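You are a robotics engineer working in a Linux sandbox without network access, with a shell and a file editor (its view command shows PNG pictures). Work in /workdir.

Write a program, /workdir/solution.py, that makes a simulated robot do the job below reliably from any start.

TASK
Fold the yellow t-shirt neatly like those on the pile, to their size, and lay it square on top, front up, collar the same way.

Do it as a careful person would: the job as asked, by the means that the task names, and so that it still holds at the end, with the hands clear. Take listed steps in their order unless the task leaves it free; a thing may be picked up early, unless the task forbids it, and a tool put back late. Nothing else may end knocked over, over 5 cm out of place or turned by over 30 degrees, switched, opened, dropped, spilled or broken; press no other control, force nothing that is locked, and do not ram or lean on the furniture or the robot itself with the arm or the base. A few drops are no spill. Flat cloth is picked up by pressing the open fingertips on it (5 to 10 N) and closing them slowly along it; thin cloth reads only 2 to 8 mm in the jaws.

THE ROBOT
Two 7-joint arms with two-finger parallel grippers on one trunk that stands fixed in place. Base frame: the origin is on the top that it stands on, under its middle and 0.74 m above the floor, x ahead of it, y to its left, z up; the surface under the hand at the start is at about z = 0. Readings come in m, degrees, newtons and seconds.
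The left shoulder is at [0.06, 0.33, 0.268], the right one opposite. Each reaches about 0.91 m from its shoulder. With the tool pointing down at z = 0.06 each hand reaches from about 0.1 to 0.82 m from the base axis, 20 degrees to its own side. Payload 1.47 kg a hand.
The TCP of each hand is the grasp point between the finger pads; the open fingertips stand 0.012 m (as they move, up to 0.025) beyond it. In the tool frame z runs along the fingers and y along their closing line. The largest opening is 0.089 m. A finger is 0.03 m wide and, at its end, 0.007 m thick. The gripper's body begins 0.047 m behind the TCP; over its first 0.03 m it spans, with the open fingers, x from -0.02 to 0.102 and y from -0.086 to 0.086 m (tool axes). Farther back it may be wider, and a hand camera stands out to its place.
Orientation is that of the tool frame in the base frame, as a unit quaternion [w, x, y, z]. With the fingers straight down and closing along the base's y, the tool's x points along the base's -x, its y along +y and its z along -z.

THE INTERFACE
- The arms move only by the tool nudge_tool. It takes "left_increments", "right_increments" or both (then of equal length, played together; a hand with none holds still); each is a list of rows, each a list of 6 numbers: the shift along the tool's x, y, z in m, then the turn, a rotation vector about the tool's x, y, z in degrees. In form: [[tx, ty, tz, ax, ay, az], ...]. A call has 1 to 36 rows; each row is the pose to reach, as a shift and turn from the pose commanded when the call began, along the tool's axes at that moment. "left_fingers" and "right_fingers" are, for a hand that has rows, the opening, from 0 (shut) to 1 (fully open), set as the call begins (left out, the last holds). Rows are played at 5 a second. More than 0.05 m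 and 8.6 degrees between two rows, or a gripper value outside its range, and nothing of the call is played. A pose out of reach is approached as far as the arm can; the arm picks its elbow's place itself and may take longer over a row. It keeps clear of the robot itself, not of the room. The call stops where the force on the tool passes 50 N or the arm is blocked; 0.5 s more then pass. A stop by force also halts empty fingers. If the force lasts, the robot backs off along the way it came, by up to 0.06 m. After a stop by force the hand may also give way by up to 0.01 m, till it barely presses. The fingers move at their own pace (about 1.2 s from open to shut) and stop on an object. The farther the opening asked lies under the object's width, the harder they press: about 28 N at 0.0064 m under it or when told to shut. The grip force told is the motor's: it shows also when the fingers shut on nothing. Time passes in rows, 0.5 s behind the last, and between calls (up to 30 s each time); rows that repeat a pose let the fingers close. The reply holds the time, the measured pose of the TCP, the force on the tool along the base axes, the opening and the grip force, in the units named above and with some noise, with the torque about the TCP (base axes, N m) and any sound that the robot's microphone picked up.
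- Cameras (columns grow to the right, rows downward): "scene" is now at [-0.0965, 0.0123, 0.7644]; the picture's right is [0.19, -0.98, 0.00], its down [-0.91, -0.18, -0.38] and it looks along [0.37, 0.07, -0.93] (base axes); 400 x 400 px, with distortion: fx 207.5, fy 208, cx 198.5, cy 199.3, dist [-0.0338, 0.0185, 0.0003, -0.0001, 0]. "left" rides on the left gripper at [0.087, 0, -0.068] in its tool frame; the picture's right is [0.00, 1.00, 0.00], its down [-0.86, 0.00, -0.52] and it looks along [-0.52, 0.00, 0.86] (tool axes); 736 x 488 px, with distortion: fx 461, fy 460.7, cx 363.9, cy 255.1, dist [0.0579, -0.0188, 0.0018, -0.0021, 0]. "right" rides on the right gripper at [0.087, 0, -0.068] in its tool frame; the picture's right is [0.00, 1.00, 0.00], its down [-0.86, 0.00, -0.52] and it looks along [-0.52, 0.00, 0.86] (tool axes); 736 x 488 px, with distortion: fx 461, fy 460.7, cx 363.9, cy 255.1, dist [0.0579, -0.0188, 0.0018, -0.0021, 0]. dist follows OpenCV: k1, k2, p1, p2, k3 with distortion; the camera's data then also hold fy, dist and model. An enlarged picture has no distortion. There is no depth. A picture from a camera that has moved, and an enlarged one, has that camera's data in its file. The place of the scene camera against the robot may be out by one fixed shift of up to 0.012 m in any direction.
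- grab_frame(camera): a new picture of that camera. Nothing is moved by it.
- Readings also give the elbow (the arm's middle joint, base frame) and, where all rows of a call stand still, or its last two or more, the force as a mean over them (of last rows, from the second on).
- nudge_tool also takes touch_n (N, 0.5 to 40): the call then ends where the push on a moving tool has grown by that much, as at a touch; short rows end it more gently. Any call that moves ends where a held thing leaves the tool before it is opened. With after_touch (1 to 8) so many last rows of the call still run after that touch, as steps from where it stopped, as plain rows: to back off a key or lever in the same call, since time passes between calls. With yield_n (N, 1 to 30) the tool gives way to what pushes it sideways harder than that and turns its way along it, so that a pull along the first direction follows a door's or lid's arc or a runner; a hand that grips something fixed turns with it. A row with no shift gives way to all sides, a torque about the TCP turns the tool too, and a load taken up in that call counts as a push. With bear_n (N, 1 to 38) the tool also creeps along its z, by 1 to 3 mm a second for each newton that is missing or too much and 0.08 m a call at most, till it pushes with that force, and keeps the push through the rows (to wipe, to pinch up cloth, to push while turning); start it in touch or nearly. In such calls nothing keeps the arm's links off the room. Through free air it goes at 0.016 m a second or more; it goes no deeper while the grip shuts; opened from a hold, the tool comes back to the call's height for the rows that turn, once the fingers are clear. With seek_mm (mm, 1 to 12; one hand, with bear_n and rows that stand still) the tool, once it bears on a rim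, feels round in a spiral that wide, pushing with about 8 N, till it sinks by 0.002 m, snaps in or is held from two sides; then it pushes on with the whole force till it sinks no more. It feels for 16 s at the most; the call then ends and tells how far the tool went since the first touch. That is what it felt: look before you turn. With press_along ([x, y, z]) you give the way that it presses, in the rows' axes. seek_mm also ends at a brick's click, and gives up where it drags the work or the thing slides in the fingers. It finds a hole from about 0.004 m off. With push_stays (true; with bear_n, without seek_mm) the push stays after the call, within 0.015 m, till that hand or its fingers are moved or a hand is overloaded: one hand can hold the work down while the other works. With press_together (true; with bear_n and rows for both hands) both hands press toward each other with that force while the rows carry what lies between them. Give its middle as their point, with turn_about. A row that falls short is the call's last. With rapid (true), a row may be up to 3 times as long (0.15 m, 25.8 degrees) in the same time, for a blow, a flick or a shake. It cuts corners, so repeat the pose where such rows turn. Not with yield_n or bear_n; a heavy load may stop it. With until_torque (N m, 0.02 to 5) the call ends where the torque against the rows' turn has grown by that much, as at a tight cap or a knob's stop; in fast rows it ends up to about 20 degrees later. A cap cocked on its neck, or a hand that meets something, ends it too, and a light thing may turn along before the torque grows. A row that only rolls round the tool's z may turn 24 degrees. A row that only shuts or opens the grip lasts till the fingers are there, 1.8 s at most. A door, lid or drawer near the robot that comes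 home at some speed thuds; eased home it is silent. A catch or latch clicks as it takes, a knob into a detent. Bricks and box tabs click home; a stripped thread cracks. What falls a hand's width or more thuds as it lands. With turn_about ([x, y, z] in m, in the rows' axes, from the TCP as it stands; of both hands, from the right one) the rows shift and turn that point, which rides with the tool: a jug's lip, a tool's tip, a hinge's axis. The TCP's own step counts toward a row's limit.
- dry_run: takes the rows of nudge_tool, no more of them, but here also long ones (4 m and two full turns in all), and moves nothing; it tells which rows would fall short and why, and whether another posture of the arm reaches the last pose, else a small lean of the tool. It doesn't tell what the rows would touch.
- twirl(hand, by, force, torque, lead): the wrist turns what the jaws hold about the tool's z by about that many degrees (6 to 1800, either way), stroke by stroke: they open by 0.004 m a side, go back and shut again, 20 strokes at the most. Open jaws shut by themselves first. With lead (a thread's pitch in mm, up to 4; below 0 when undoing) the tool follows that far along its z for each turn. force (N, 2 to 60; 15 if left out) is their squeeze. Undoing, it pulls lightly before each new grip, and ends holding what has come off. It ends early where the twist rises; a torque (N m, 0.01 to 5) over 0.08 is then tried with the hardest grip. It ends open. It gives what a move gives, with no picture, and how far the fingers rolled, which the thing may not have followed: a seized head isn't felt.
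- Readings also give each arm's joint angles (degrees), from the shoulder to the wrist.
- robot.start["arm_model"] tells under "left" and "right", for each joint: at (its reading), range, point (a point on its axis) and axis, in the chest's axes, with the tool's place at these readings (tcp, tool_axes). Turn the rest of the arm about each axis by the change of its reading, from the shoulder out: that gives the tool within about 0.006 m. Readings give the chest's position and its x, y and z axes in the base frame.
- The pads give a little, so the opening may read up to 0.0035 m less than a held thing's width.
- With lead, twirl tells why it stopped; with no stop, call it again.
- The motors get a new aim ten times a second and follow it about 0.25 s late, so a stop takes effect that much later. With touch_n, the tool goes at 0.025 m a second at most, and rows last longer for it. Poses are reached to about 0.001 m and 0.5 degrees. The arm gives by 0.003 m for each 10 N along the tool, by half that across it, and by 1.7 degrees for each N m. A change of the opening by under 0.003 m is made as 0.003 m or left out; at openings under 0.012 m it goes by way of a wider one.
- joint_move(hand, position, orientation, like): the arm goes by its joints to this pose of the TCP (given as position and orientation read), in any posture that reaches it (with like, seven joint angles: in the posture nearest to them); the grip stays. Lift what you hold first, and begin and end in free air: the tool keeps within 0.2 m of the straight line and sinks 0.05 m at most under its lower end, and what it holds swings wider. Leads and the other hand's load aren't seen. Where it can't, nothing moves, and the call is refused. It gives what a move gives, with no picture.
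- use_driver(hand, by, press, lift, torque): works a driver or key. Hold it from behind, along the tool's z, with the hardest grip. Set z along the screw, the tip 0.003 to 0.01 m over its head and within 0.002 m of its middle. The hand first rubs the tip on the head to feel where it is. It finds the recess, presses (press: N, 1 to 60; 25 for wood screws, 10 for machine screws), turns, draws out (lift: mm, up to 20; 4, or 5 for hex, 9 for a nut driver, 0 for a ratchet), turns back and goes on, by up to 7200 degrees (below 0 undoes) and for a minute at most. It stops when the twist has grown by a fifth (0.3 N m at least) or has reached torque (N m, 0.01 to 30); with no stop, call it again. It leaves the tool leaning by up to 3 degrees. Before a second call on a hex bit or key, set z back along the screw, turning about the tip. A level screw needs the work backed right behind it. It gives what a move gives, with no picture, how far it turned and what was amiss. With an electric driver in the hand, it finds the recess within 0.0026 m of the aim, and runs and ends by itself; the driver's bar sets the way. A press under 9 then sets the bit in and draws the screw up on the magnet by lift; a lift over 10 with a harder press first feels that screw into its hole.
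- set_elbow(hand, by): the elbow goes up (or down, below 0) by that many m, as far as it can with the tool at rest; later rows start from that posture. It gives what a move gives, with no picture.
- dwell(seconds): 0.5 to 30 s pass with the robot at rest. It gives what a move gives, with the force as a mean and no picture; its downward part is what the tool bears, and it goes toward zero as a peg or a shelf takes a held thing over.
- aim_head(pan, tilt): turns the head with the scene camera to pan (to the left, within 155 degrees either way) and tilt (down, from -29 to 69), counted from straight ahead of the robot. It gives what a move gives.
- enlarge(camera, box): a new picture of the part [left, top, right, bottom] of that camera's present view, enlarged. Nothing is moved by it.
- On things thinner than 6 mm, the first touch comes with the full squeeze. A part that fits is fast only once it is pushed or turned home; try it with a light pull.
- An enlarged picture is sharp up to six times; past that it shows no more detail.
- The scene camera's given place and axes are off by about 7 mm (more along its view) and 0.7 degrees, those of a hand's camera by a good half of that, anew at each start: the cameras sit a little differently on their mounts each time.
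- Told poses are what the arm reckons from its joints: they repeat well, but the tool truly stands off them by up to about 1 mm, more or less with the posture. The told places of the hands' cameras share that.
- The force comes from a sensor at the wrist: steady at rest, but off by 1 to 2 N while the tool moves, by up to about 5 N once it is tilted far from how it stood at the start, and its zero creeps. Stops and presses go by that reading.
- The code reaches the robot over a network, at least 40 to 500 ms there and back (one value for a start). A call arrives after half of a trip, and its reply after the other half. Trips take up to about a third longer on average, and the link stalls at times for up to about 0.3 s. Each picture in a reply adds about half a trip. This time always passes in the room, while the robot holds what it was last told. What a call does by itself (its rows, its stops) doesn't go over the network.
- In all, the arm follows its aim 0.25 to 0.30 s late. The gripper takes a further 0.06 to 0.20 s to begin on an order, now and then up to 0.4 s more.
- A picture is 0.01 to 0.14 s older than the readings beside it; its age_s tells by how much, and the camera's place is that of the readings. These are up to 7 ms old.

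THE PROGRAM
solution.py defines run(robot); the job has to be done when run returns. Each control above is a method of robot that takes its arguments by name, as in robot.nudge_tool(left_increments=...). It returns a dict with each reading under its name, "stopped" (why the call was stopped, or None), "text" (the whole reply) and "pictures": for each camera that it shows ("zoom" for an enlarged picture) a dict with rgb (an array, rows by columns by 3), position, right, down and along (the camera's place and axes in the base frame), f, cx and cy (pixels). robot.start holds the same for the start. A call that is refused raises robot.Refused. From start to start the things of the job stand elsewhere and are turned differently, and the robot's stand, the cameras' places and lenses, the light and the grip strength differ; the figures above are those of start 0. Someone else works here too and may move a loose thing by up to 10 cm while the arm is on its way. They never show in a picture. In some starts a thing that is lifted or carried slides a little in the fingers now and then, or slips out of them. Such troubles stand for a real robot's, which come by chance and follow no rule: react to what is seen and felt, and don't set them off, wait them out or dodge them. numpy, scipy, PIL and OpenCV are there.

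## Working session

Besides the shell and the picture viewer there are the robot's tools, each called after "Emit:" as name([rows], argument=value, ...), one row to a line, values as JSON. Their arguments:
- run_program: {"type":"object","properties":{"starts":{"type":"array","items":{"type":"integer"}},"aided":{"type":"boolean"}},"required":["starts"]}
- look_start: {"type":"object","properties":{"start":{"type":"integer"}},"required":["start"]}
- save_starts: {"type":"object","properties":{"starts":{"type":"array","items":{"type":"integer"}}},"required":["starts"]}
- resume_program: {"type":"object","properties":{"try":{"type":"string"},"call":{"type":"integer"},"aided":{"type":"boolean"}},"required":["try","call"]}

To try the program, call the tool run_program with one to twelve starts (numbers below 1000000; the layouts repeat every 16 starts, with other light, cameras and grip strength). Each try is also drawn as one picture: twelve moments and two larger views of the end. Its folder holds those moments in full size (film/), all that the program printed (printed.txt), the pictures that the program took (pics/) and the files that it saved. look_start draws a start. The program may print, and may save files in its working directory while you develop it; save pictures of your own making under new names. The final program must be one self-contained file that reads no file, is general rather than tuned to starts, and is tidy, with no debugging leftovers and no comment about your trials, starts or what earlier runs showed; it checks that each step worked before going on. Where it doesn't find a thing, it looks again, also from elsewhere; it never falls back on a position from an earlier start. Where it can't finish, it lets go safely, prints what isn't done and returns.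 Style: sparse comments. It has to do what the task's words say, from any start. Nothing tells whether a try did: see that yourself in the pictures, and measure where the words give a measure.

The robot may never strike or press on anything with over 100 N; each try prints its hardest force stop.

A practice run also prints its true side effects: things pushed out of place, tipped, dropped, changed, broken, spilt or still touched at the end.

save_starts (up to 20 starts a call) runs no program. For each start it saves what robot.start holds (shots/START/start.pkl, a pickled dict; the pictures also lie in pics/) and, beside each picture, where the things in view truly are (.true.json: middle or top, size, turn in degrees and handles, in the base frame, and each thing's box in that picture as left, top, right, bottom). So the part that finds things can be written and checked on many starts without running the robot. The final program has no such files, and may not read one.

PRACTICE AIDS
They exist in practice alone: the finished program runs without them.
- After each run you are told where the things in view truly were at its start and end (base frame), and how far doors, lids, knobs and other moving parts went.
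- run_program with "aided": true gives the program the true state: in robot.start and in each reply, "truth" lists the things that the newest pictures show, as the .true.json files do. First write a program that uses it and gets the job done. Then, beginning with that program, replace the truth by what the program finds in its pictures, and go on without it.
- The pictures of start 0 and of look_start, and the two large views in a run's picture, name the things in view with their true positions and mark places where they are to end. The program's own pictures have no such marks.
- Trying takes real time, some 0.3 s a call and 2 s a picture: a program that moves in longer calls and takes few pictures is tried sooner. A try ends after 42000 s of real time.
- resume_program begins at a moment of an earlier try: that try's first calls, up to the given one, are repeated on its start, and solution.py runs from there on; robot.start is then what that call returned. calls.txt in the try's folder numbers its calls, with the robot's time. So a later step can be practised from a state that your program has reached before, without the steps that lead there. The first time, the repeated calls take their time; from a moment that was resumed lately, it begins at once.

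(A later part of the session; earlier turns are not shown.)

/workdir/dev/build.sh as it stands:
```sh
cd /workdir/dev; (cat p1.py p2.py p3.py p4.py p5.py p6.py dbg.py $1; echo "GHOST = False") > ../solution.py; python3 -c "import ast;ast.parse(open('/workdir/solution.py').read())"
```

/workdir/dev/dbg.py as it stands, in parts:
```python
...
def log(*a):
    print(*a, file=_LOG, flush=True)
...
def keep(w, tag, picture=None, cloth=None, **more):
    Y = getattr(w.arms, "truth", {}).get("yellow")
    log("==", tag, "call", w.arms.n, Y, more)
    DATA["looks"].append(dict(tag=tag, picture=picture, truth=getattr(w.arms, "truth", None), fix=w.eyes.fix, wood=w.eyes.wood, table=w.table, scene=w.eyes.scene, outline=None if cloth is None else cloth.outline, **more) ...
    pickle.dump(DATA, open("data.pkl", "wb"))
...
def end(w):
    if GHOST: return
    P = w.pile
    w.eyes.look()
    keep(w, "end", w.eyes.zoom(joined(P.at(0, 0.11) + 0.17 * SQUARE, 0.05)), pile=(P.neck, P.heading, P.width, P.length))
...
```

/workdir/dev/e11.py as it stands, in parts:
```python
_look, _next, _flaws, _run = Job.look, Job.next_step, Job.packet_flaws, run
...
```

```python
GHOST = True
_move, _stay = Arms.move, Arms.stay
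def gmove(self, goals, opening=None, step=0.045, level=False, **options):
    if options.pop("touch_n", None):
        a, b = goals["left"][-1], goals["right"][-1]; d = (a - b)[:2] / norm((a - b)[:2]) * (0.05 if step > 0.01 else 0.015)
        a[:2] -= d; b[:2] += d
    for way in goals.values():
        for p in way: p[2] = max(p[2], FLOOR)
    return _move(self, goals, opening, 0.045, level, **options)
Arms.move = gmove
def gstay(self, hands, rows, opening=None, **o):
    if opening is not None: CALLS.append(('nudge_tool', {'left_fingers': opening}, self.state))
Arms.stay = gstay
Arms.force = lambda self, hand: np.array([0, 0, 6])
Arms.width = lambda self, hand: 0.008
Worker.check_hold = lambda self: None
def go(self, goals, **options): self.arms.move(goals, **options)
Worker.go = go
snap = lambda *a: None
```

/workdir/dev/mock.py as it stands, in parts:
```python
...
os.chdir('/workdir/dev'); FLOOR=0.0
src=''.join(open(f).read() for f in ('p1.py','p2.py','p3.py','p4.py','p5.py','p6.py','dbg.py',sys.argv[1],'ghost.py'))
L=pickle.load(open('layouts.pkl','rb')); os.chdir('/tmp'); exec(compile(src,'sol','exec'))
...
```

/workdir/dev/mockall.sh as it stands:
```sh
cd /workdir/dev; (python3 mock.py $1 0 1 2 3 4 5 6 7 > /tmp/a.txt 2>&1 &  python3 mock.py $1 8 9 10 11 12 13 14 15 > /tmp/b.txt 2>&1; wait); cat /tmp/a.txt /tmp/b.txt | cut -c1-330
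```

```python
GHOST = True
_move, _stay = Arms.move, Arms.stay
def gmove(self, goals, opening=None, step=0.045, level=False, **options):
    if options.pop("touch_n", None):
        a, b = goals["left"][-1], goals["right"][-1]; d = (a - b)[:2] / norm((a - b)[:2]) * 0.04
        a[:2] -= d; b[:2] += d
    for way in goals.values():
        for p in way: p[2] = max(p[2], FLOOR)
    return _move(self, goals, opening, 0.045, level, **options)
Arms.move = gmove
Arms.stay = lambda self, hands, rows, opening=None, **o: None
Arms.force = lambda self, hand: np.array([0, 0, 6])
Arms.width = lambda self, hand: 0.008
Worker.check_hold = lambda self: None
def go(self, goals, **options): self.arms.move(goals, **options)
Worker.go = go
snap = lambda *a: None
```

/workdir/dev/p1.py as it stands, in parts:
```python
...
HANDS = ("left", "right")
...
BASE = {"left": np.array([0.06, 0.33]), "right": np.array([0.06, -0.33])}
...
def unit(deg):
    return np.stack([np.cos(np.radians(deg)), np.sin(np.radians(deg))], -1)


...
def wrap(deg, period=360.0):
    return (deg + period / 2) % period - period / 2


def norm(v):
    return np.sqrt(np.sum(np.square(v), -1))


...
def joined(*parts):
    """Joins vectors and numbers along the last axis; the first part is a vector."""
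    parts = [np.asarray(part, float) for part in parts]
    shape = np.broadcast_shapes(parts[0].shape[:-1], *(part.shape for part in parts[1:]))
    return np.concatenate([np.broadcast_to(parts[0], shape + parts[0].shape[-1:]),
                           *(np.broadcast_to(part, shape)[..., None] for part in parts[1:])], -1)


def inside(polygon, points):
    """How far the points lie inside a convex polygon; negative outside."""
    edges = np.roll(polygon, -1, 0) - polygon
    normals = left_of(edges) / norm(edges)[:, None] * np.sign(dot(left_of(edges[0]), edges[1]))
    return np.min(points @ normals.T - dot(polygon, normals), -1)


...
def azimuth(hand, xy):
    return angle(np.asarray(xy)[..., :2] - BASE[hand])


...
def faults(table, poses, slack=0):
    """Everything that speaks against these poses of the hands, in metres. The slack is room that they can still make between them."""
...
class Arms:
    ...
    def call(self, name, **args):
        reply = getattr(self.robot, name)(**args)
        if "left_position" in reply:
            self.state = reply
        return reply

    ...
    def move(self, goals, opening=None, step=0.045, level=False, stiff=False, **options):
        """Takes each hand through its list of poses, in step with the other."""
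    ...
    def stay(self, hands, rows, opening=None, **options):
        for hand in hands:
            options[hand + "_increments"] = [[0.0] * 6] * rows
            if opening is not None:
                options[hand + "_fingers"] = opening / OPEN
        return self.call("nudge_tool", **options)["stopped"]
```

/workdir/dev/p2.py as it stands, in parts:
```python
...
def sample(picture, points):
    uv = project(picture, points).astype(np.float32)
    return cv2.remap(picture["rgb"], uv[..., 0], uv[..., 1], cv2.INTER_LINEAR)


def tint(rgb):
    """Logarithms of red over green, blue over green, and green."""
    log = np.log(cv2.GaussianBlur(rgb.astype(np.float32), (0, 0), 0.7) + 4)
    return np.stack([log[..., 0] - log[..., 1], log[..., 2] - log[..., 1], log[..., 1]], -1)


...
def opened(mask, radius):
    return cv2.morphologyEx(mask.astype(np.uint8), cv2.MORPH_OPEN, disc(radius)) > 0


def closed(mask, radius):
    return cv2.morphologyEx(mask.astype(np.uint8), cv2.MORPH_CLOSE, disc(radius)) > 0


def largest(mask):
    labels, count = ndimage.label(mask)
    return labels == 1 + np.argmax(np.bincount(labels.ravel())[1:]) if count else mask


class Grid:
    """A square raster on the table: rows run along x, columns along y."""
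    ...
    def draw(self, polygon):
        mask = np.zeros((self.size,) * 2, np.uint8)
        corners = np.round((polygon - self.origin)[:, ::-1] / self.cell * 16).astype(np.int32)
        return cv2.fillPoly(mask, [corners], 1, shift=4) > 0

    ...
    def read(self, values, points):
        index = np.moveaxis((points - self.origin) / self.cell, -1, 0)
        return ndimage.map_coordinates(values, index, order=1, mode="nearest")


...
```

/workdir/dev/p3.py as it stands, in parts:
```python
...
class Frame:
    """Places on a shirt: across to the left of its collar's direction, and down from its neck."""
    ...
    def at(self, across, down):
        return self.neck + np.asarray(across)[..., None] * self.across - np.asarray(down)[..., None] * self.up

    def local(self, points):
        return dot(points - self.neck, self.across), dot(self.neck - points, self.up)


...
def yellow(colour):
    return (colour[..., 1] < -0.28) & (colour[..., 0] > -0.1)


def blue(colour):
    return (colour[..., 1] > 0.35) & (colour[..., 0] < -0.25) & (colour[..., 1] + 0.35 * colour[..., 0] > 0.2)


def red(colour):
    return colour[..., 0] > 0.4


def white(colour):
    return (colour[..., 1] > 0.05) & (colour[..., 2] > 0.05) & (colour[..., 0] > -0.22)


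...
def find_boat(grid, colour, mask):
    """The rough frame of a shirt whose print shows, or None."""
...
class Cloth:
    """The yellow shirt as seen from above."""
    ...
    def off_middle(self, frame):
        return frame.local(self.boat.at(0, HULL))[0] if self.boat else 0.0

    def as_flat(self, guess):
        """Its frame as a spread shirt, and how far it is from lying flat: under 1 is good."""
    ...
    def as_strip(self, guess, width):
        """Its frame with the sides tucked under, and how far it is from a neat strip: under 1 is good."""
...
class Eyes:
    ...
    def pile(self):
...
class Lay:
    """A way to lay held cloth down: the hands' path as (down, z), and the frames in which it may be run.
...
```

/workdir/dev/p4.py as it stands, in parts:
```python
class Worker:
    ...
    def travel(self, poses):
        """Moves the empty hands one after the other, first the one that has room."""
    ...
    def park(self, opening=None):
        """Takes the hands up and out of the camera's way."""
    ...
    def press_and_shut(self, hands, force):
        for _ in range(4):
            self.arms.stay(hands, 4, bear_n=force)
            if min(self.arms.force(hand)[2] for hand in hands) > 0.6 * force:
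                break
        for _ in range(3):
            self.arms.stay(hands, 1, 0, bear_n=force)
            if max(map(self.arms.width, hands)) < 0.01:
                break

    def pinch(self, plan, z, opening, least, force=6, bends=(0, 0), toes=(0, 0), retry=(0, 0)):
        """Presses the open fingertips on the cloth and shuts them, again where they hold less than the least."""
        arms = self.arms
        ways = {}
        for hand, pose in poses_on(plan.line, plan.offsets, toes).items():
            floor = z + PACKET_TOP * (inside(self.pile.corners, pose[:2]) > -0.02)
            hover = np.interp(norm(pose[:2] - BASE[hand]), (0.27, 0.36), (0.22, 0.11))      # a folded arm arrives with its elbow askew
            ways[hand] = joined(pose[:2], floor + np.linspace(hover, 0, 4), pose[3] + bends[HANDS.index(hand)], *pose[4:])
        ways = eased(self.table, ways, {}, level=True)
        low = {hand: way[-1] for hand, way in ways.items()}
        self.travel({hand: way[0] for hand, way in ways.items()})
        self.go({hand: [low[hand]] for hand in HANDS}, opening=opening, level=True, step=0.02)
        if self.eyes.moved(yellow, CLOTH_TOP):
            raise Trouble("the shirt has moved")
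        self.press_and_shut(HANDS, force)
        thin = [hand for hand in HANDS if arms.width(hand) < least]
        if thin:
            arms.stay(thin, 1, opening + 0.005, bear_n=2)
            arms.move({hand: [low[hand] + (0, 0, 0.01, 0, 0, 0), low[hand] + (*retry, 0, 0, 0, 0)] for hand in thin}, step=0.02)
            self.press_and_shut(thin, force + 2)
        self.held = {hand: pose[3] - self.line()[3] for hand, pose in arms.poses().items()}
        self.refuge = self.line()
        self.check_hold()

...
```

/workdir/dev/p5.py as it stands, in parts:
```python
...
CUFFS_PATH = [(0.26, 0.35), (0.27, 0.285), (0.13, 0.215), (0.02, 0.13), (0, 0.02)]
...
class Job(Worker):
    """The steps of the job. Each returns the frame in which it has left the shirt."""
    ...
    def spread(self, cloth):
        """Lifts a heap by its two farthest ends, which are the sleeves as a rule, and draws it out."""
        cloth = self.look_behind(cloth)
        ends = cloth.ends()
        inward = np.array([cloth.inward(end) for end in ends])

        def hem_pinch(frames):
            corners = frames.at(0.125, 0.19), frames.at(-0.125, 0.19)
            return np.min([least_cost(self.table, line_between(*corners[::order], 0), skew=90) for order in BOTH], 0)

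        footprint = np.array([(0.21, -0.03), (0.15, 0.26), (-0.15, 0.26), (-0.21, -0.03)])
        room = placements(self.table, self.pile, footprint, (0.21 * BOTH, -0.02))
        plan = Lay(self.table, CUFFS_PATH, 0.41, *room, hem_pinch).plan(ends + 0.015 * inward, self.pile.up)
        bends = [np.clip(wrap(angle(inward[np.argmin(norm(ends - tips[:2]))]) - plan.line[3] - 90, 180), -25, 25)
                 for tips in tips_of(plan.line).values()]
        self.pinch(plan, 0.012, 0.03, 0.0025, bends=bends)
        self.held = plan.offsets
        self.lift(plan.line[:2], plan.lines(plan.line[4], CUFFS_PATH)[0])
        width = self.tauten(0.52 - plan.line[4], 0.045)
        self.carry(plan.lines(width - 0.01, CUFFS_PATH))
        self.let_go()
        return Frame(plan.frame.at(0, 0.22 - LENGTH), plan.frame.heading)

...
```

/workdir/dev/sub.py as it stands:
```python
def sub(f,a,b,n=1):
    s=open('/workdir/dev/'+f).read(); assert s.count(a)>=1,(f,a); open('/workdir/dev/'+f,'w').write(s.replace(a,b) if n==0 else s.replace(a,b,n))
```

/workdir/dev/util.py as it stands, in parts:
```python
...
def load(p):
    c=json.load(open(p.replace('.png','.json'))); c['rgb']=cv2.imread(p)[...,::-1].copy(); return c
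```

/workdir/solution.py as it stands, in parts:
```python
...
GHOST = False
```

View /tmp/s.png

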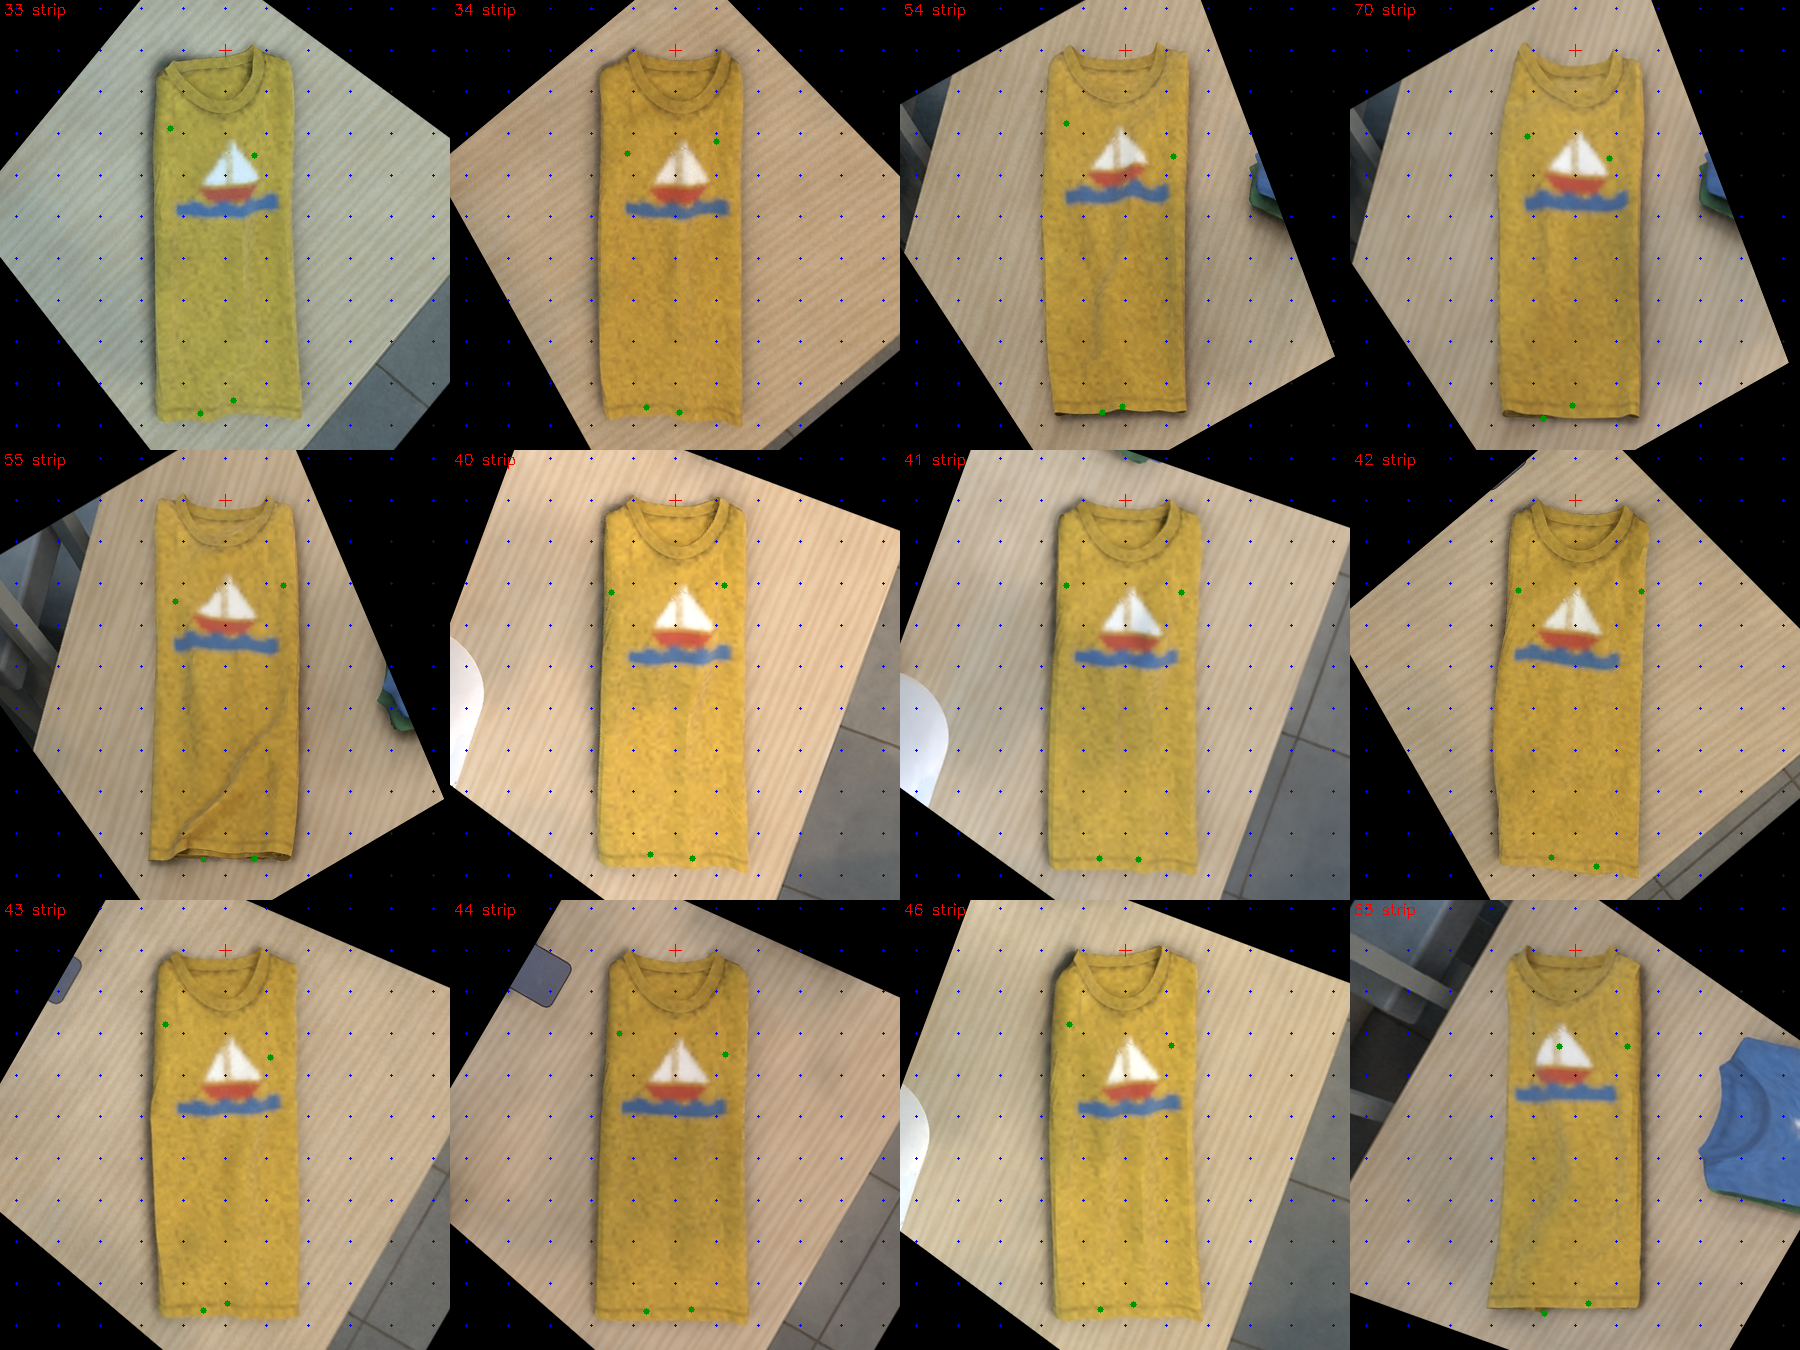

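View /tmp/h.png

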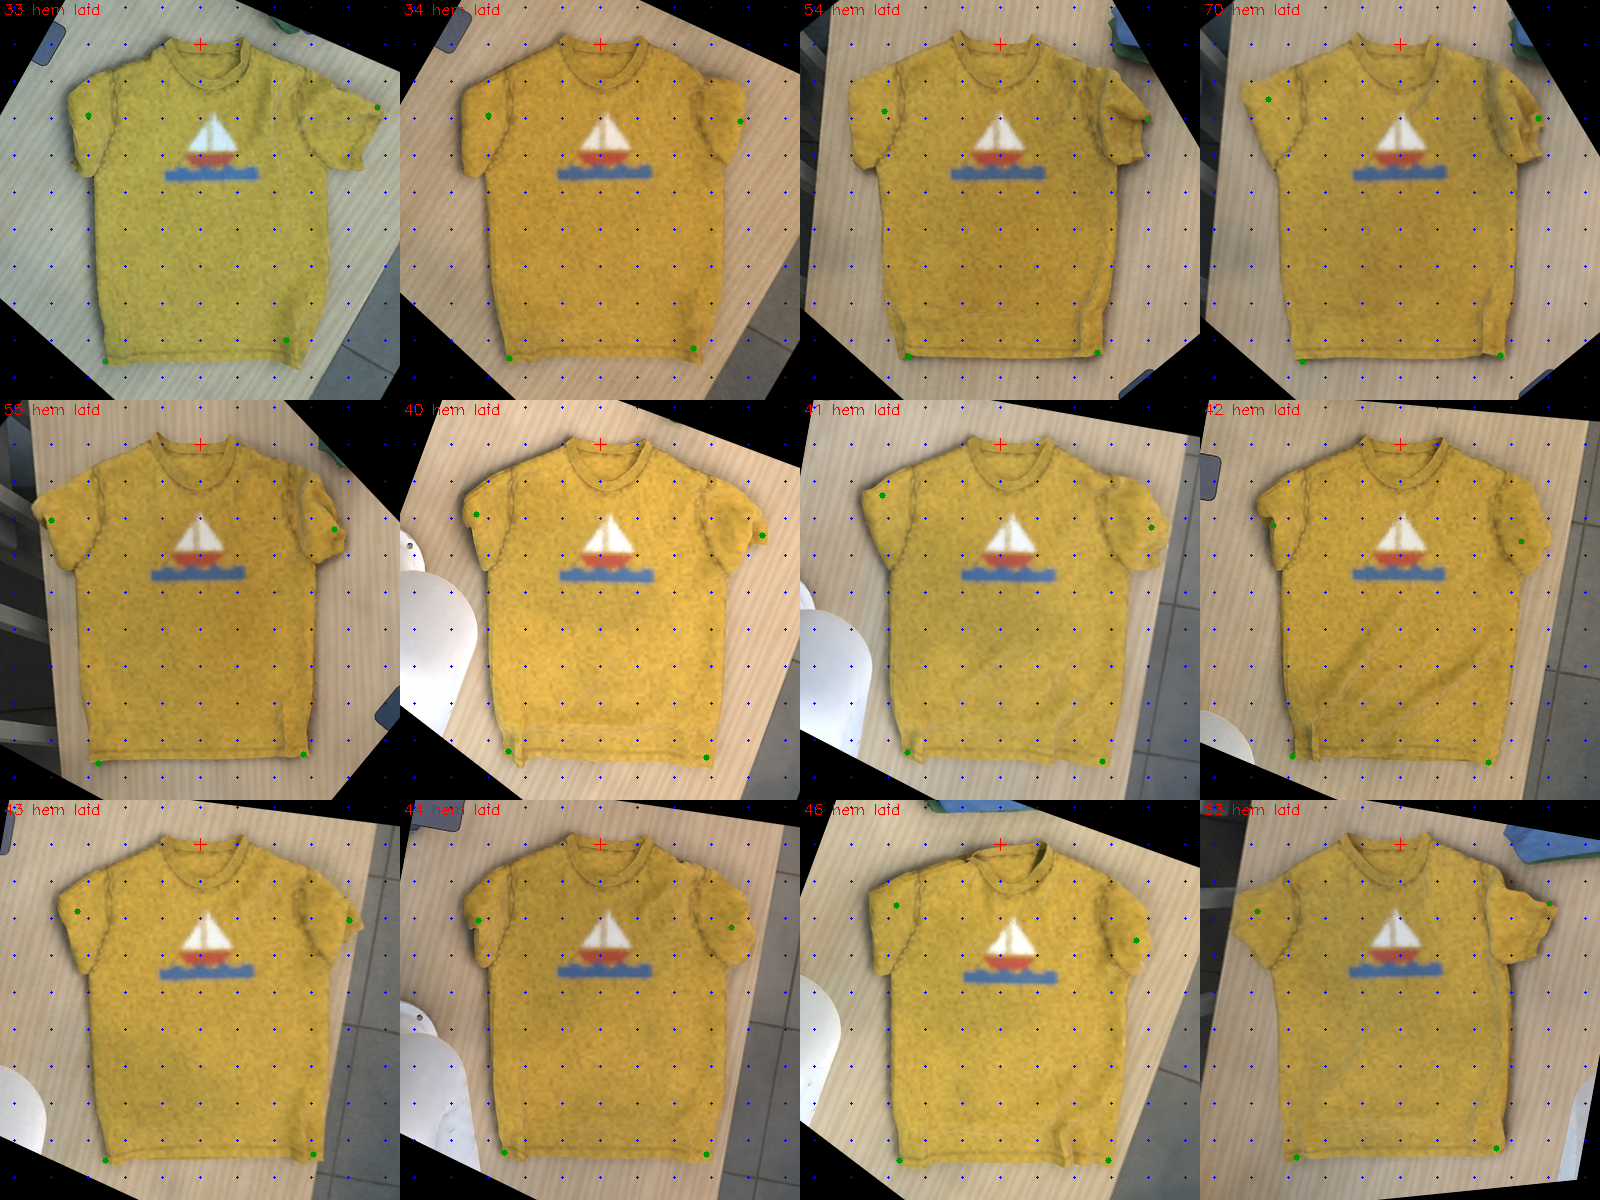

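```bash
cd /workdir; python3 - <<'EOF'
import pickle,numpy as np,cv2
ims=[]
for n in (33,34,54,70,55,40,41,42,43,44,46,63):
    D=pickle.load(open(f'runs/016_start{n}/data.pkl','rb'))
    L=[l for l in D['looks'] if l['tag']=='hang stack'][-1]
    im=cv2.resize(L['picture']['rgb'],(440,440)); cv2.putText(im,str(n),(3,16),0,0.6,(255,0,0),2); ims.append(im)
cv2.imwrite('/tmp/m.png',np.vstack([np.hstack(ims[i:i+4]) for i in (0,4,8)])[...,::-1])
EOF
```

```text
(no output)
```

View /tmp/m.png

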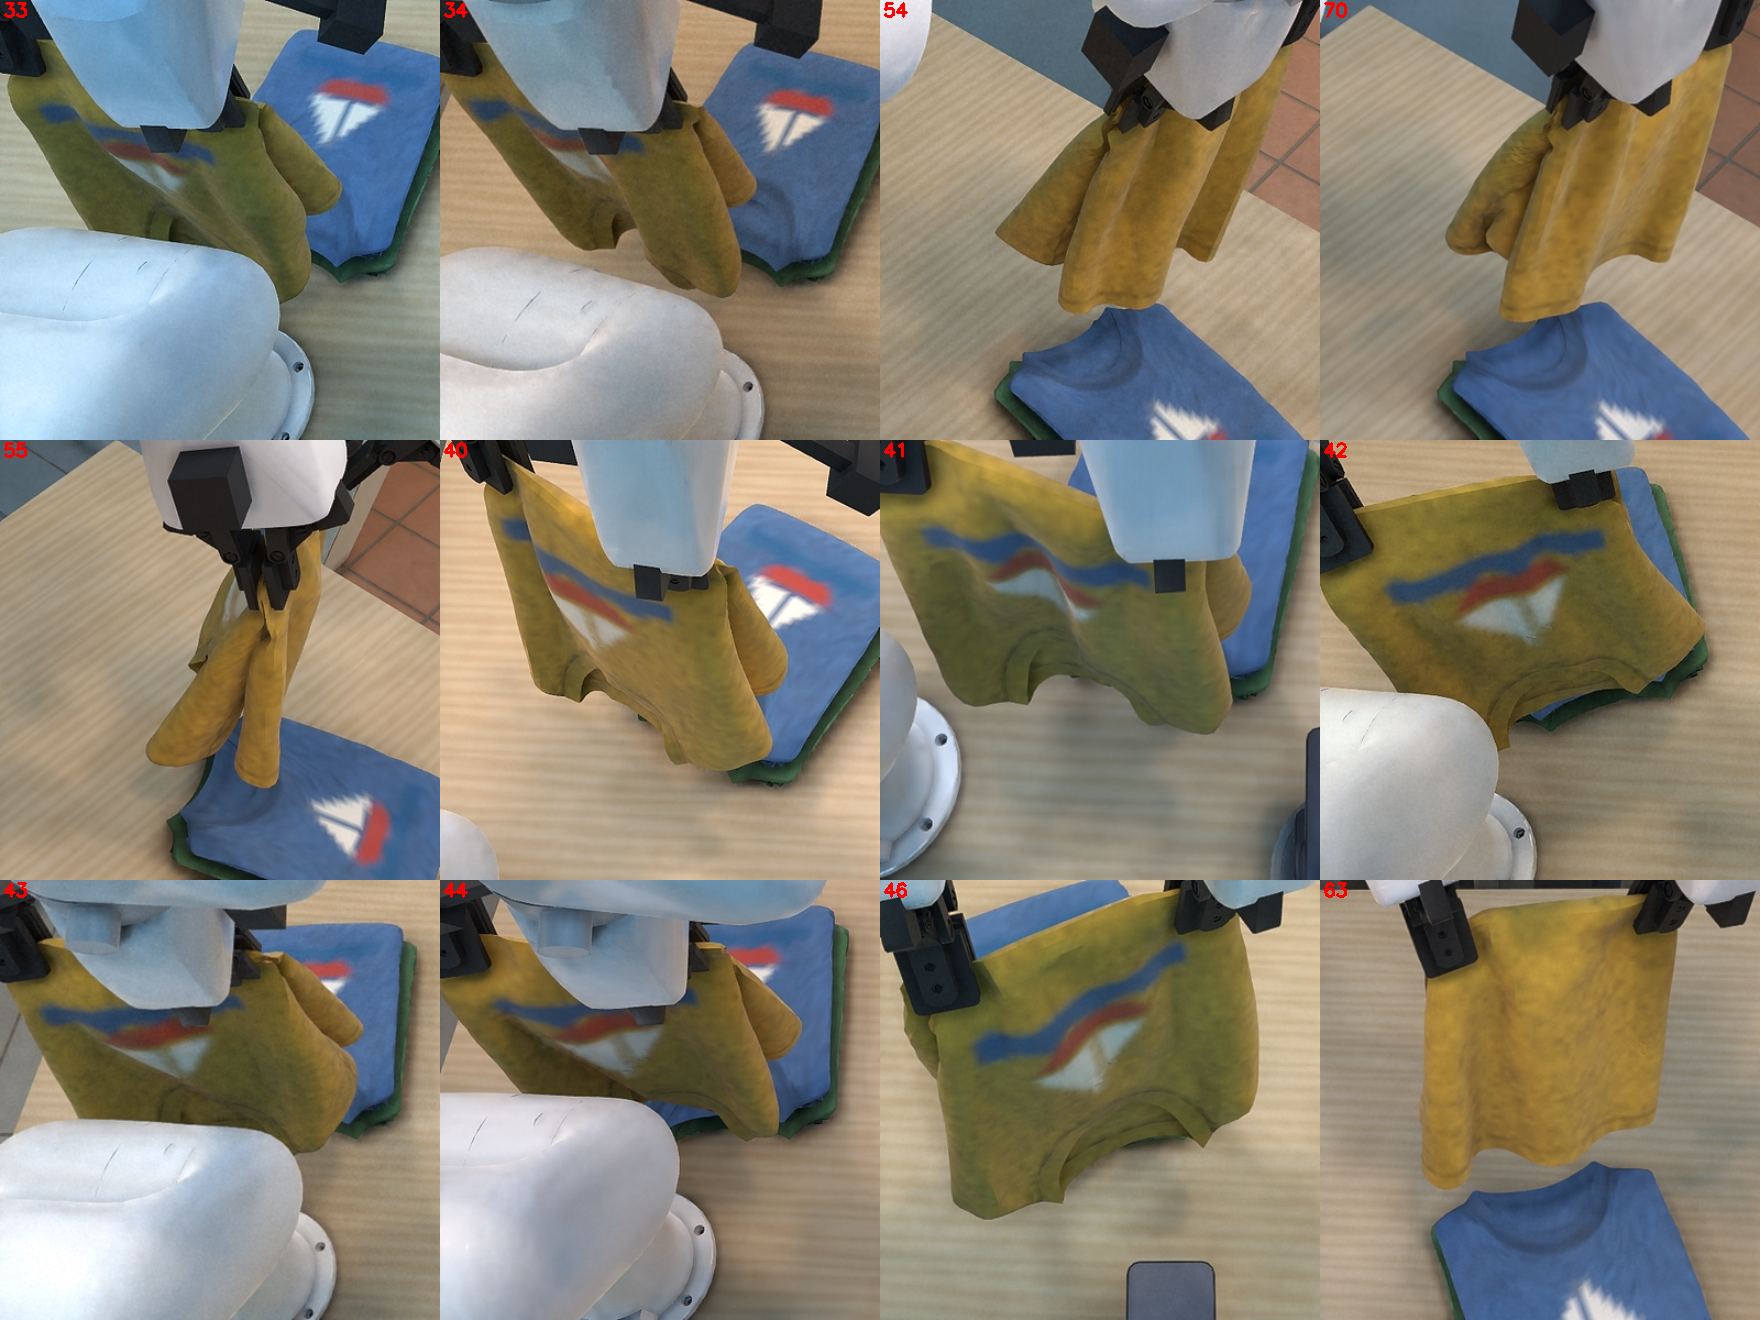

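```bash
cd /workdir; cat > dev/col.py <<'EOF'
import sys,pickle,glob,numpy as np
exec(''.join(open('/workdir/dev/'+f).read() for f in ('p1.py','p2.py','p3.py')))
np.set_printoptions(precision=1,suppress=True,linewidth=250)
def cloth_of(L,z):
    F=Frame(*L['frame']); grid=Grid(F.at(0,0.21),0.32,0.0015); colour=tint(sample(L['picture'],joined(grid.xy,z)))-L['wood']
    plain=opened(yellow(colour)&grid.draw(L['table']),1); printed=closed(plain,20)&(red(colour)|blue(colour)|white(colour))
    mask=ndimage.binary_fill_holes(largest(closed(plain|opened(printed,2),3))); return Cloth(grid,mask,find_boat(grid,colour,mask))
rows=[]
for d in sorted(glob.glob('/workdir/runs/01[456]_*')):
    try: D=pickle.load(open(d+'/data.pkl','rb'))
    except Exception: continue
    H=[l for l in D['looks'] if l['tag']=='hem laid']; S=[l for l in D['looks'] if l['tag']=='strip']
    if not H or not S: continue
    L=H[-1]; c=cloth_of(L,0.008)
    if not c.boat: continue
    f,fl=c.as_flat(c.boat); Y=L['truth']['yellow']
    tn=f.local(np.array(Y['neck'][:2]))[0]
    a,dn=f.local(c.points); est=[a[(dn<t)&(abs(a)<0.09)].mean() for t in (0.012,0.02,0.03)]
    s=cloth_of(S[-1],0.012); g=s.as_strip(s.boat,0.189)[0]; sn=g.local(np.array(S[-1]['truth']['yellow']['neck'][:2]))[0]
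    hem=f.local(np.array(Y['own_corners'])[:2,:2])[0].mean()
    r=1000*np.array([tn,*est,c.off_middle(f),hem,sn,s.off_middle(g)]); rows.append(r); print(d[-12:],r)
R=np.array(rows); print('true, est12, est20, est30, boat, hem, strip neck, strip boat'); print(R.mean(0),R.std(0)); np.set_printoptions(precision=2); print(np.corrcoef(R.T))
EOF
python3 dev/col.py
```

```text
s/014_start0 [-6.7 13.6  7.8  4.3 -0.1  7.3  1.2  7.6]
s/014_start1 [ 3.5 -2.1 -3.6 -4.7 -1.7  1.1  3.6 -3.5]
/014_start10 [  1.4   2.2   1.3   0.9   0.2  -5.7  -7.5 -11.7]
/014_start11 [ 1.3  7.7  4.8  2.8  2.6  4.1 -1.2 -6.9]
/014_start12 [-1.8  4.7  2.2  1.2  1.4  8.4  1.4 -1.6]
/014_start13 [ 3.3 11.7  8.5  5.1  1.5 -0.1 19.5 14.3]
/014_start15 [  4.2  10.7   6.9   4.2   0.1   1.7 -16.4  -9. ]
s/014_start3 [-6.7  8.9  3.8  2.1 -0.8 15.  12.5  2.4]
s/014_start6 [-3.3  6.1  4.   2.6  1.8 -3.  -7.2 -5.5]
s/014_start7 [-6.7 23.9  7.6  3.6 -1.  -7.5 -2.   4.1]
s/014_start8 [ 5.6 10.1  7.3  5.9 -0.9 -4.6  0.  -1.4]
s/014_start9 [-2.7  5.3  4.5  2.8  0.2 -5.7 -0.4 -1.6]
s/015_start0 [22.7  3.1  7.3  4.3  9.3 -2.3 24.5 17.7]
/015_start10 [ 1.4  3.3  2.4  1.6  1.1  4.7  1.  -4.3]
/015_start12 [ -2.   14.1   9.9   6.9   4.   -3.3  -7.1 -12.6]
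/015_start13 [ 5.5  9.1  8.5  4.   2.7 -3.6 11.4 12.1]
/015_start14 [  0.4   1.8  -0.6  -0.4  -0.1  -2.7  -2.4 -10.4]
/015_start15 [-6.2 15.2  8.9  5.  -1.3 -5.8 -6.7  0.4]
s/015_start3 [ 0.3  5.8  4.1  2.9  1.2 -1.5  7.2 -6.2]
s/015_start5 [ 1.6  4.9  3.3  2.4  1.6 -2.1  6.7 -5.9]
s/015_start6 [-0.8 10.7  6.9  3.9  1.  -1.5 -3.2  1.1]
s/015_start9 [-0.4  5.4  3.7  2.4  2.2  2.5  1.3 -4.1]
/016_start33 [ 6.4  8.3  6.6  4.3  1.8 21.3 11.4 -6.2]
/016_start34 [ -6.1  11.7   6.1   3.3   1.4   9.8 -12.8  -8.7]
/016_start40 [-5.6  4.   0.7  0.5 -0.3 -1.3 -4.3 -9.7]
/016_start41 [ 4.1  1.4  1.4  1.4  2.  -2.4  2.2 -3.1]
/016_start42 [ 3.1 -1.9 -1.5 -0.7  3.7  5.6 -3.2  6. ]
/016_start43 [ 2.   7.1  5.1  3.3  3.7  2.7 -0.  -8.7]
/016_start44 [-0.3  7.7  6.3  5.   5.3  3.4  5.6 -2. ]
/016_start46 [  8.  -14.1 -10.   -6.2   0.7   1.5   2.5  -9.9]
/016_start54 [ 7.7 27.4 17.4 11.5  6.1 -7.8  2.9 -1.1]
/016_start55 [-2.3 19.7  9.2  5.3 -1.5 -0.9  6.2  5.8]
/016_start63 [15.4 12.6 12.2  7.8  3.2 -3.1 12.4 14.1]
/016_start70 [ 1.4 19.8 11.6  6.2 -1.3 -2.9 -1.  -7.1]
true, est12, est20, est30, boat, hem, strip neck, strip boat
[ 1.4  8.2  5.1  3.1  1.5  0.6  1.7 -1.6] [6.1 7.7 4.9 3.2 2.3 6.2 8.3 7.8]
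[[ 1.   -0.22  0.08  0.1   0.61 -0.13  0.54  0.38]
 [-0.22  1.    0.91  0.85 -0.04 -0.22 -0.05  0.23]
 [ 0.08  0.91  1.    0.98  0.25 -0.22  0.13  0.37]
 [ 0.1   0.85  0.98  1.    0.32 -0.22  0.12  0.3 ]
 [ 0.61 -0.04  0.25  0.32  1.   -0.02  0.38  0.28]
 [-0.13 -0.22 -0.22 -0.22 -0.02  1.    0.14 -0.08]
 [ 0.54 -0.05  0.13  0.12  0.38  0.14  1.    0.68]
 [ 0.38  0.23  0.37  0.3   0.28 -0.08  0.68  1.  ]]
```

```bash
cd /workdir/dev; for f in ../runs/016_*/log.txt; do grep -o "t=[0-9.]* real=[0-9]*" $f | tail -1; done; python3 - <<'EOF'
from sub import sub
sub('p5.py',"""        plan = Lay(self.table, CUFFS_PATH, 0.41, *room, hem_pinch).plan(ends + 0.015 * inward, self.pile.up)
""","""        spots = ends + np.linspace(0.015, 0.03, 6)[:, None, None] * inward
        spots = spots[np.argmin(np.maximum(inside(self.pile.corners, spots), -0.026), 0), [0, 1]]
        plan = Lay(self.table, CUFFS_PATH, 0.41, *room, hem_pinch).plan(spots, self.pile.up)
""")
sub('p4.py',"""        for _ in range(4):
            self.arms.stay(hands, 4, bear_n=force)""","""        for _ in range(9):
            self.arms.stay(hands, 4, bear_n=force)""")
sub('p4.py',"(inside(self.pile.corners, pose[:2]) > -0.02)","(inside(self.pile.corners, pose[:2]) > -0.012)")
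EOF
cat > photo.py <<'EOF'


def photos(w, tag, views=("top", 90, -90, 180)):
    P = w.pile; c = P.at(0, 0.115)
    for view in views:
        cands = []
        for hand in HANDS:
            az = azimuth(hand, c); other = [h for h in HANDS if h != hand][0]
            for d in (range(-150, 151, 30) if view == "top" else (0, -20, 20, -40, 40)):
                if view == "top":
                    way = az + d; pose = joined(c - 0.067 * unit(way), 0.28, way, *(31 * unit(way)))
                else:
                    way = az + wrap(P.heading + view + d - az); pose = joined(c + 0.15 * unit(way), 0.17, way, 0, 0)
                f = faults(w.table, {hand: pose, other: w.arms.pose(other)}).sum()
                if f < 0.002 and norm(pose[:2] - BASE[hand]) > 0.27: cands.append((abs(d) + 50 * norm(pose[:2] - BASE[hand]), hand, pose))
        if not cands: continue
        _, hand, pose = min(cands, key=lambda v: v[0])
        w.travel({hand: pose})
        if not GHOST: keep(w, "photo %s %s" % (tag, view), w.arms.call("grab_frame", camera=hand)["pictures"][hand], pile=(P.neck, P.heading, P.width, P.length))
        w.park()
def pat(w):
    P = w.pile; c = P.at(0, 0.17)
    hand = min(HANDS, key=lambda h: abs(norm(c - BASE[h]) - 0.48)); az = azimuth(hand, c)
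    way = az + wrap(P.heading - az, 180)
    for k, (a, d) in enumerate([(0.04, 0.21), (-0.04, 0.21), (-0.04, 0.13), (0.04, 0.13)]):
        pose = lambda z: joined(P.at(a, d), z, way, 0, 0)
        if k == 0: w.travel({hand: pose(0.2)})
        w.arms.move({hand: [pose(0.095), pose(0.08)]}, opening=0.05)
        w.arms.move({hand: [pose(0.045)]}, step=0.005, touch_n=10)
        w.arms.move({hand: [pose(0.095)]})
    w.park()
_pf = Job.packet_flaws
def packet_flaws(w):
    f = _pf(w)
    photos(w, "a")
    pat(w)
    if not GHOST: log("FLAWS patted", _flaws(w)); end(w)
    photos(w, "b", ("top", 90))
    return f
Job.packet_flaws = packet_flaws
EOF
cat e11.py photo.py > e12.py; bash mockall.sh e12.py > /tmp/mock.txt; grep -c "folded on the pile" /tmp/mock.txt; grep -v "PLAN\|LEANS\|The shirt" /tmp/mock.txt | cut -c1-220
```

```text
t=290.1 real=7924
t=222.3 real=7057
t=254.2 real=7595
t=242.7 real=7329
t=251.1 real=7453
t=240.3 real=7212
t=243.2 real=7574
t=280.1 real=7923
t=221.7 real=6964
t=223.9 real=7583
t=257.2 real=7487
t=189.2 real=6307
0
crashed 'right'
0 sim 153 cpu 34
   WORST lean 42 right 52
Traceback (most recent call last):
  File "sol", line 1280, in run
  File "sol", line 1139, in run
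  File "sol", line 1130, in work
  File "sol", line 1320, in packet_flaws
  File "sol", line 1313, in pat
  File "sol", line 1329, in gmove
KeyError: 'right'


crashed 'left'
1 sim 163 cpu 44
      FAULTS [0.    0.    0.    0.    0.    0.013 0.    0.    0.   ] {'l': [0.18, 0.38, 0.26, 76.0, -34.66, 1.15], 'r': [0.15, 0.25, 0.26, -84.62, -27.26, 5.28]} #49 {} rows=9 t=115.1 real=78 
   WORST lean 31 right 63
Traceback (most recent call last):
  File "sol", line 1280, in run
  File "sol", line 1139, in run
  File "sol", line 1130, in work
  File "sol", line 1320, in packet_flaws
  File "sol", line 1313, in pat
  File "sol", line 1329, in gmove
KeyError: 'left'


crashed 'right'
2 sim 164 cpu 32
      FAULTS [0.    0.    0.    0.    0.    0.009 0.    0.    0.   ] {'l': [0.2, 0.39, 0.26, 74.0, -30.17, 0.87], 'r': [0.16, 0.26, 0.26, -85.87, -16.11, 6.37]} #50 {} rows=9 t=116.4 real=110 
   WORST lean 31 right 64
Traceback (most recent call last):
  File "sol", line 1280, in run
  File "sol", line 1139, in run
  File "sol", line 1130, in work
  File "sol", line 1320, in packet_flaws
  File "sol", line 1313, in pat
  File "sol", line 1329, in gmove
KeyError: 'right'


crashed 'right'
3 sim 161 cpu 31
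   WORST lean 34 left 50
Traceback (most recent call last):
  File "sol", line 1280, in run
  File "sol", line 1139, in run
  File "sol", line 1130, in work
  File "sol", line 1320, in packet_flaws
  File "sol", line 1313, in pat
  File "sol", line 1329, in gmove
KeyError: 'right'


crashed 'right'
4 sim 162 cpu 39
   WORST lean 31 right 63
Traceback (most recent call last):
  File "sol", line 1280, in run
  File "sol", line 1139, in run
  File "sol", line 1130, in work
  File "sol", line 1320, in packet_flaws
  File "sol", line 1313, in pat
  File "sol", line 1329, in gmove
KeyError: 'right'


crashed 'right'
5 sim 160 cpu 25
   WORST lean 31 left 58
Traceback (most recent call last):
  File "sol", line 1280, in run
  File "sol", line 1139, in run
  File "sol", line 1130, in work
  File "sol", line 1320, in packet_flaws
  File "sol", line 1313, in pat
  File "sol", line 1329, in gmove
KeyError: 'right'


crashed 'left'
6 sim 156 cpu 39
   WORST lean 35 left 20
Traceback (most recent call last):
  File "sol", line 1280, in run
  File "sol", line 1139, in run
  File "sol", line 1130, in work
  File "sol", line 1320, in packet_flaws
  File "sol", line 1313, in pat
  File "sol", line 1329, in gmove
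KeyError: 'left'


crashed 'left'
7 sim 158 cpu 22
   WORST lean 31 right 55
Traceback (most recent call last):
  File "sol", line 1280, in run
  File "sol", line 1139, in run
  File "sol", line 1130, in work
  File "sol", line 1320, in packet_flaws
  File "sol", line 1313, in pat
  File "sol", line 1329, in gmove
KeyError: 'left'


crashed 'left'
8 sim 160 cpu 27
   WORST lean 44 left 28
Traceback (most recent call last):
  File "sol", line 1280, in run
  File "sol", line 1139, in run
  File "sol", line 1130, in work
  File "sol", line 1320, in packet_flaws
  File "sol", line 1313, in pat
  File "sol", line 1329, in gmove
KeyError: 'left'


crashed 'left'
9 sim 170 cpu 44
   WORST lean 45 left 31
Traceback (most recent call last):
  File "sol", line 1280, in run
  File "sol", line 1139, in run
  File "sol", line 1130, in work
  File "sol", line 1320, in packet_flaws
  File "sol", line 1313, in pat
  File "sol", line 1329, in gmove
KeyError: 'left'


crashed 'right'
10 sim 166 cpu 29
      FAULTS [0.    0.016 0.    0.    0.    0.    0.    0.    0.   ] {'l': [0.15, 0.29, 0.26, 109.0, -44.57, -21.48], 'r': [0.2, 0.16, 0.26, -71.0, -2.28, 6.62]} #50 {} rows=12 t=118.6 real=100 
   WORST lean 41 left 55
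Traceback (most recent call last):
  File "sol", line 1280, in run
  File "sol", line 1139, in run
  File "sol", line 1130, in work
  File "sol", line 1320, in packet_flaws
  File "sol", line 1313, in pat
  File "sol", line 1329, in gmove
KeyError: 'right'


crashed 'right'
11 sim 170 cpu 29
      FAULTS [0.    0.    0.    0.    0.    0.    0.    0.    0.013] {'l': [0.41, 0.36, 0.26, 90.74, -25.5, -31.16]} #57 {} rows=8 t=126.1 real=129 
   WORST lean 31 right 66
Traceback (most recent call last):
  File "sol", line 1280, in run
  File "sol", line 1139, in run
  File "sol", line 1130, in work
  File "sol", line 1320, in packet_flaws
  File "sol", line 1313, in pat
  File "sol", line 1329, in gmove
KeyError: 'right'


crashed 'left'
12 sim 170 cpu 45
      FAULTS [0.    0.    0.    0.    0.    0.    0.022 0.    0.   ] {'l': [0.39, 0.04, 0.28, -180.0, 0.0, 0.0], 'r': [0.42, -0.33, 0.24, -175.43, 0.12, 3.41]} #1 {} rows=2 t=1.1 real=129 
      FAULTS [0.    0.017 0.    0.    0.    0.    0.    0.    0.   ] {'l': [0.15, 0.34, 0.26, 96.17, -47.29, -12.09], 'r': [0.16, 0.2, 0.26, 91.45, -0.37, 6.99]} #54 {} rows=18 t=124.2 real=174 
      FAULTS [0.    0.    0.    0.    0.    0.    0.    0.    0.191] {'r': [0.38, 0.24, 0.16, 2.0, 4.86, 1.41]} #74 {'right_fingers': 0.56} rows=4 t=169.8 real=17
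   WORST lean 37 left 59
Traceback (most recent call last):
  File "sol", line 1280, in run
  File "sol", line 1139, in run
  File "sol", line 1130, in work
  File "sol", line 1320, in packet_flaws
  File "sol", line 1313, in pat
  File "sol", line 1329, in gmove
KeyError: 'left'


crashed 'right'
13 sim 161 cpu 28
   WORST lean 34 left 5
Traceback (most recent call last):
  File "sol", line 1280, in run
  File "sol", line 1139, in run
  File "sol", line 1130, in work
  File "sol", line 1320, in packet_flaws
  File "sol", line 1313, in pat
  File "sol", line 1329, in gmove
KeyError: 'right'


crashed 'left'
14 sim 170 cpu 37
      FAULTS [0.026 0.    0.    0.    0.    0.    0.    0.    0.   ] {'l': [0.57, -0.4, 0.02, -70.0, 32.81, -48.27], 'r': [0.35, -0.48, 0.02, -70.0, -0.14, 0.01]} #25 {} rows=8 t=61.1 real=219 
   WORST lean 58 left 28
Traceback (most recent call last):
  File "sol", line 1280, in run
  File "sol", line 1139, in run
  File "sol", line 1130, in work
  File "sol", line 1320, in packet_flaws
  File "sol", line 1313, in pat
  File "sol", line 1329, in gmove
KeyError: 'left'


crashed 'right'
15 sim 159 cpu 30
   WORST lean 30 right 52
Traceback (most recent call last):
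  File "sol", line 1280, in run
  File "sol", line 1139, in run
  File "sol", line 1130, in work
  File "sol", line 1320, in packet_flaws
  File "sol", line 1313, in pat
  File "sol", line 1329, in gmove
KeyError: 'right'
```

```bash
cd /workdir/dev; python3 - <<'EOF'
from sub import sub
sub('ghost.py','if options.pop("touch_n", None):','if options.pop("touch_n", None) and len(goals) == 2:')
sub('photo.py',"hand = min(HANDS, key=lambda h: abs(norm(c - BASE[h]) - 0.48)); az","hand = min(HANDS, key=lambda h: norm(c - BASE[h])); az")
EOF
cat e11.py photo.py > e12.py; bash mockall.sh e12.py > /tmp/mock.txt; grep -c "folded on the pile" /tmp/mock.txt; grep  "sim \|FAULTS\|Error" /tmp/mock.txt | cut -c1-200; for n in 0 6 12; do grep -c joint_move /tmp/mock$n.txt; done; bash build.sh e12.py
```

```text
16
0 sim 187 cpu 38
      FAULTS [0.    0.    0.    0.    0.112 0.    0.    0.    0.   ] {'r': [0.12, -0.12, 0.18, 0.0, -1.75, -5.9]} #60 {'right_fingers': 0.56} rows=5 t=153.2 real=38
1 sim 195 cpu 41
      FAULTS [0.    0.    0.    0.    0.    0.013 0.    0.    0.   ] {'l': [0.18, 0.38, 0.26, 76.0, -34.66, 1.15], 'r': [0.15, 0.25, 0.26, -84.62, -27.26, 5.28]} #49 {} rows=9 t=115.1 real=79 
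2 sim 196 cpu 39
      FAULTS [0.    0.    0.    0.    0.    0.009 0.    0.    0.   ] {'l': [0.2, 0.39, 0.26, 74.0, -30.17, 0.87], 'r': [0.16, 0.26, 0.26, -85.87, -16.11, 6.37]} #50 {} rows=9 t=116.4 real=118 
3 sim 193 cpu 31
4 sim 194 cpu 23
5 sim 196 cpu 25
6 sim 188 cpu 31
7 sim 191 cpu 21
8 sim 192 cpu 29
9 sim 203 cpu 40
10 sim 199 cpu 27
      FAULTS [0.    0.016 0.    0.    0.    0.    0.    0.    0.   ] {'l': [0.15, 0.29, 0.26, 109.0, -44.57, -21.48], 'r': [0.2, 0.16, 0.26, -71.0, -2.28, 6.62]} #50 {} rows=12 t=118.6 real=95 
11 sim 202 cpu 36
      FAULTS [0.    0.    0.    0.    0.    0.    0.    0.    0.013] {'l': [0.41, 0.36, 0.26, 90.74, -25.5, -31.16]} #57 {} rows=8 t=126.1 real=132 
12 sim 201 cpu 33
      FAULTS [0.    0.    0.    0.    0.    0.    0.022 0.    0.   ] {'l': [0.39, 0.04, 0.28, -180.0, 0.0, 0.0], 'r': [0.42, -0.33, 0.24, -175.43, 0.12, 3.41]} #1 {} rows=2 t=1.1 real=132 
      FAULTS [0.    0.017 0.    0.    0.    0.    0.    0.    0.   ] {'l': [0.15, 0.34, 0.26, 96.17, -47.29, -12.09], 'r': [0.16, 0.2, 0.26, 91.45, -0.37, 6.99]} #54 {} rows=18 t=124.2 real=164 
13 sim 194 cpu 27
      FAULTS [0.    0.    0.    0.    0.086 0.    0.    0.    0.   ] {'r': [0.17, -0.12, 0.18, 0.0, -2.02, -4.06]} #62 {'right_fingers': 0.56} rows=5 t=160.8 real=19
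14 sim 202 cpu 29
      FAULTS [0.026 0.    0.    0.    0.    0.    0.    0.    0.   ] {'l': [0.57, -0.4, 0.02, -70.0, 32.81, -48.27], 'r': [0.35, -0.48, 0.02, -70.0, -0.14, 0.01]} #25 {} rows=8 t=61.1 real=208 
15 sim 190 cpu 30
29
33
24
```

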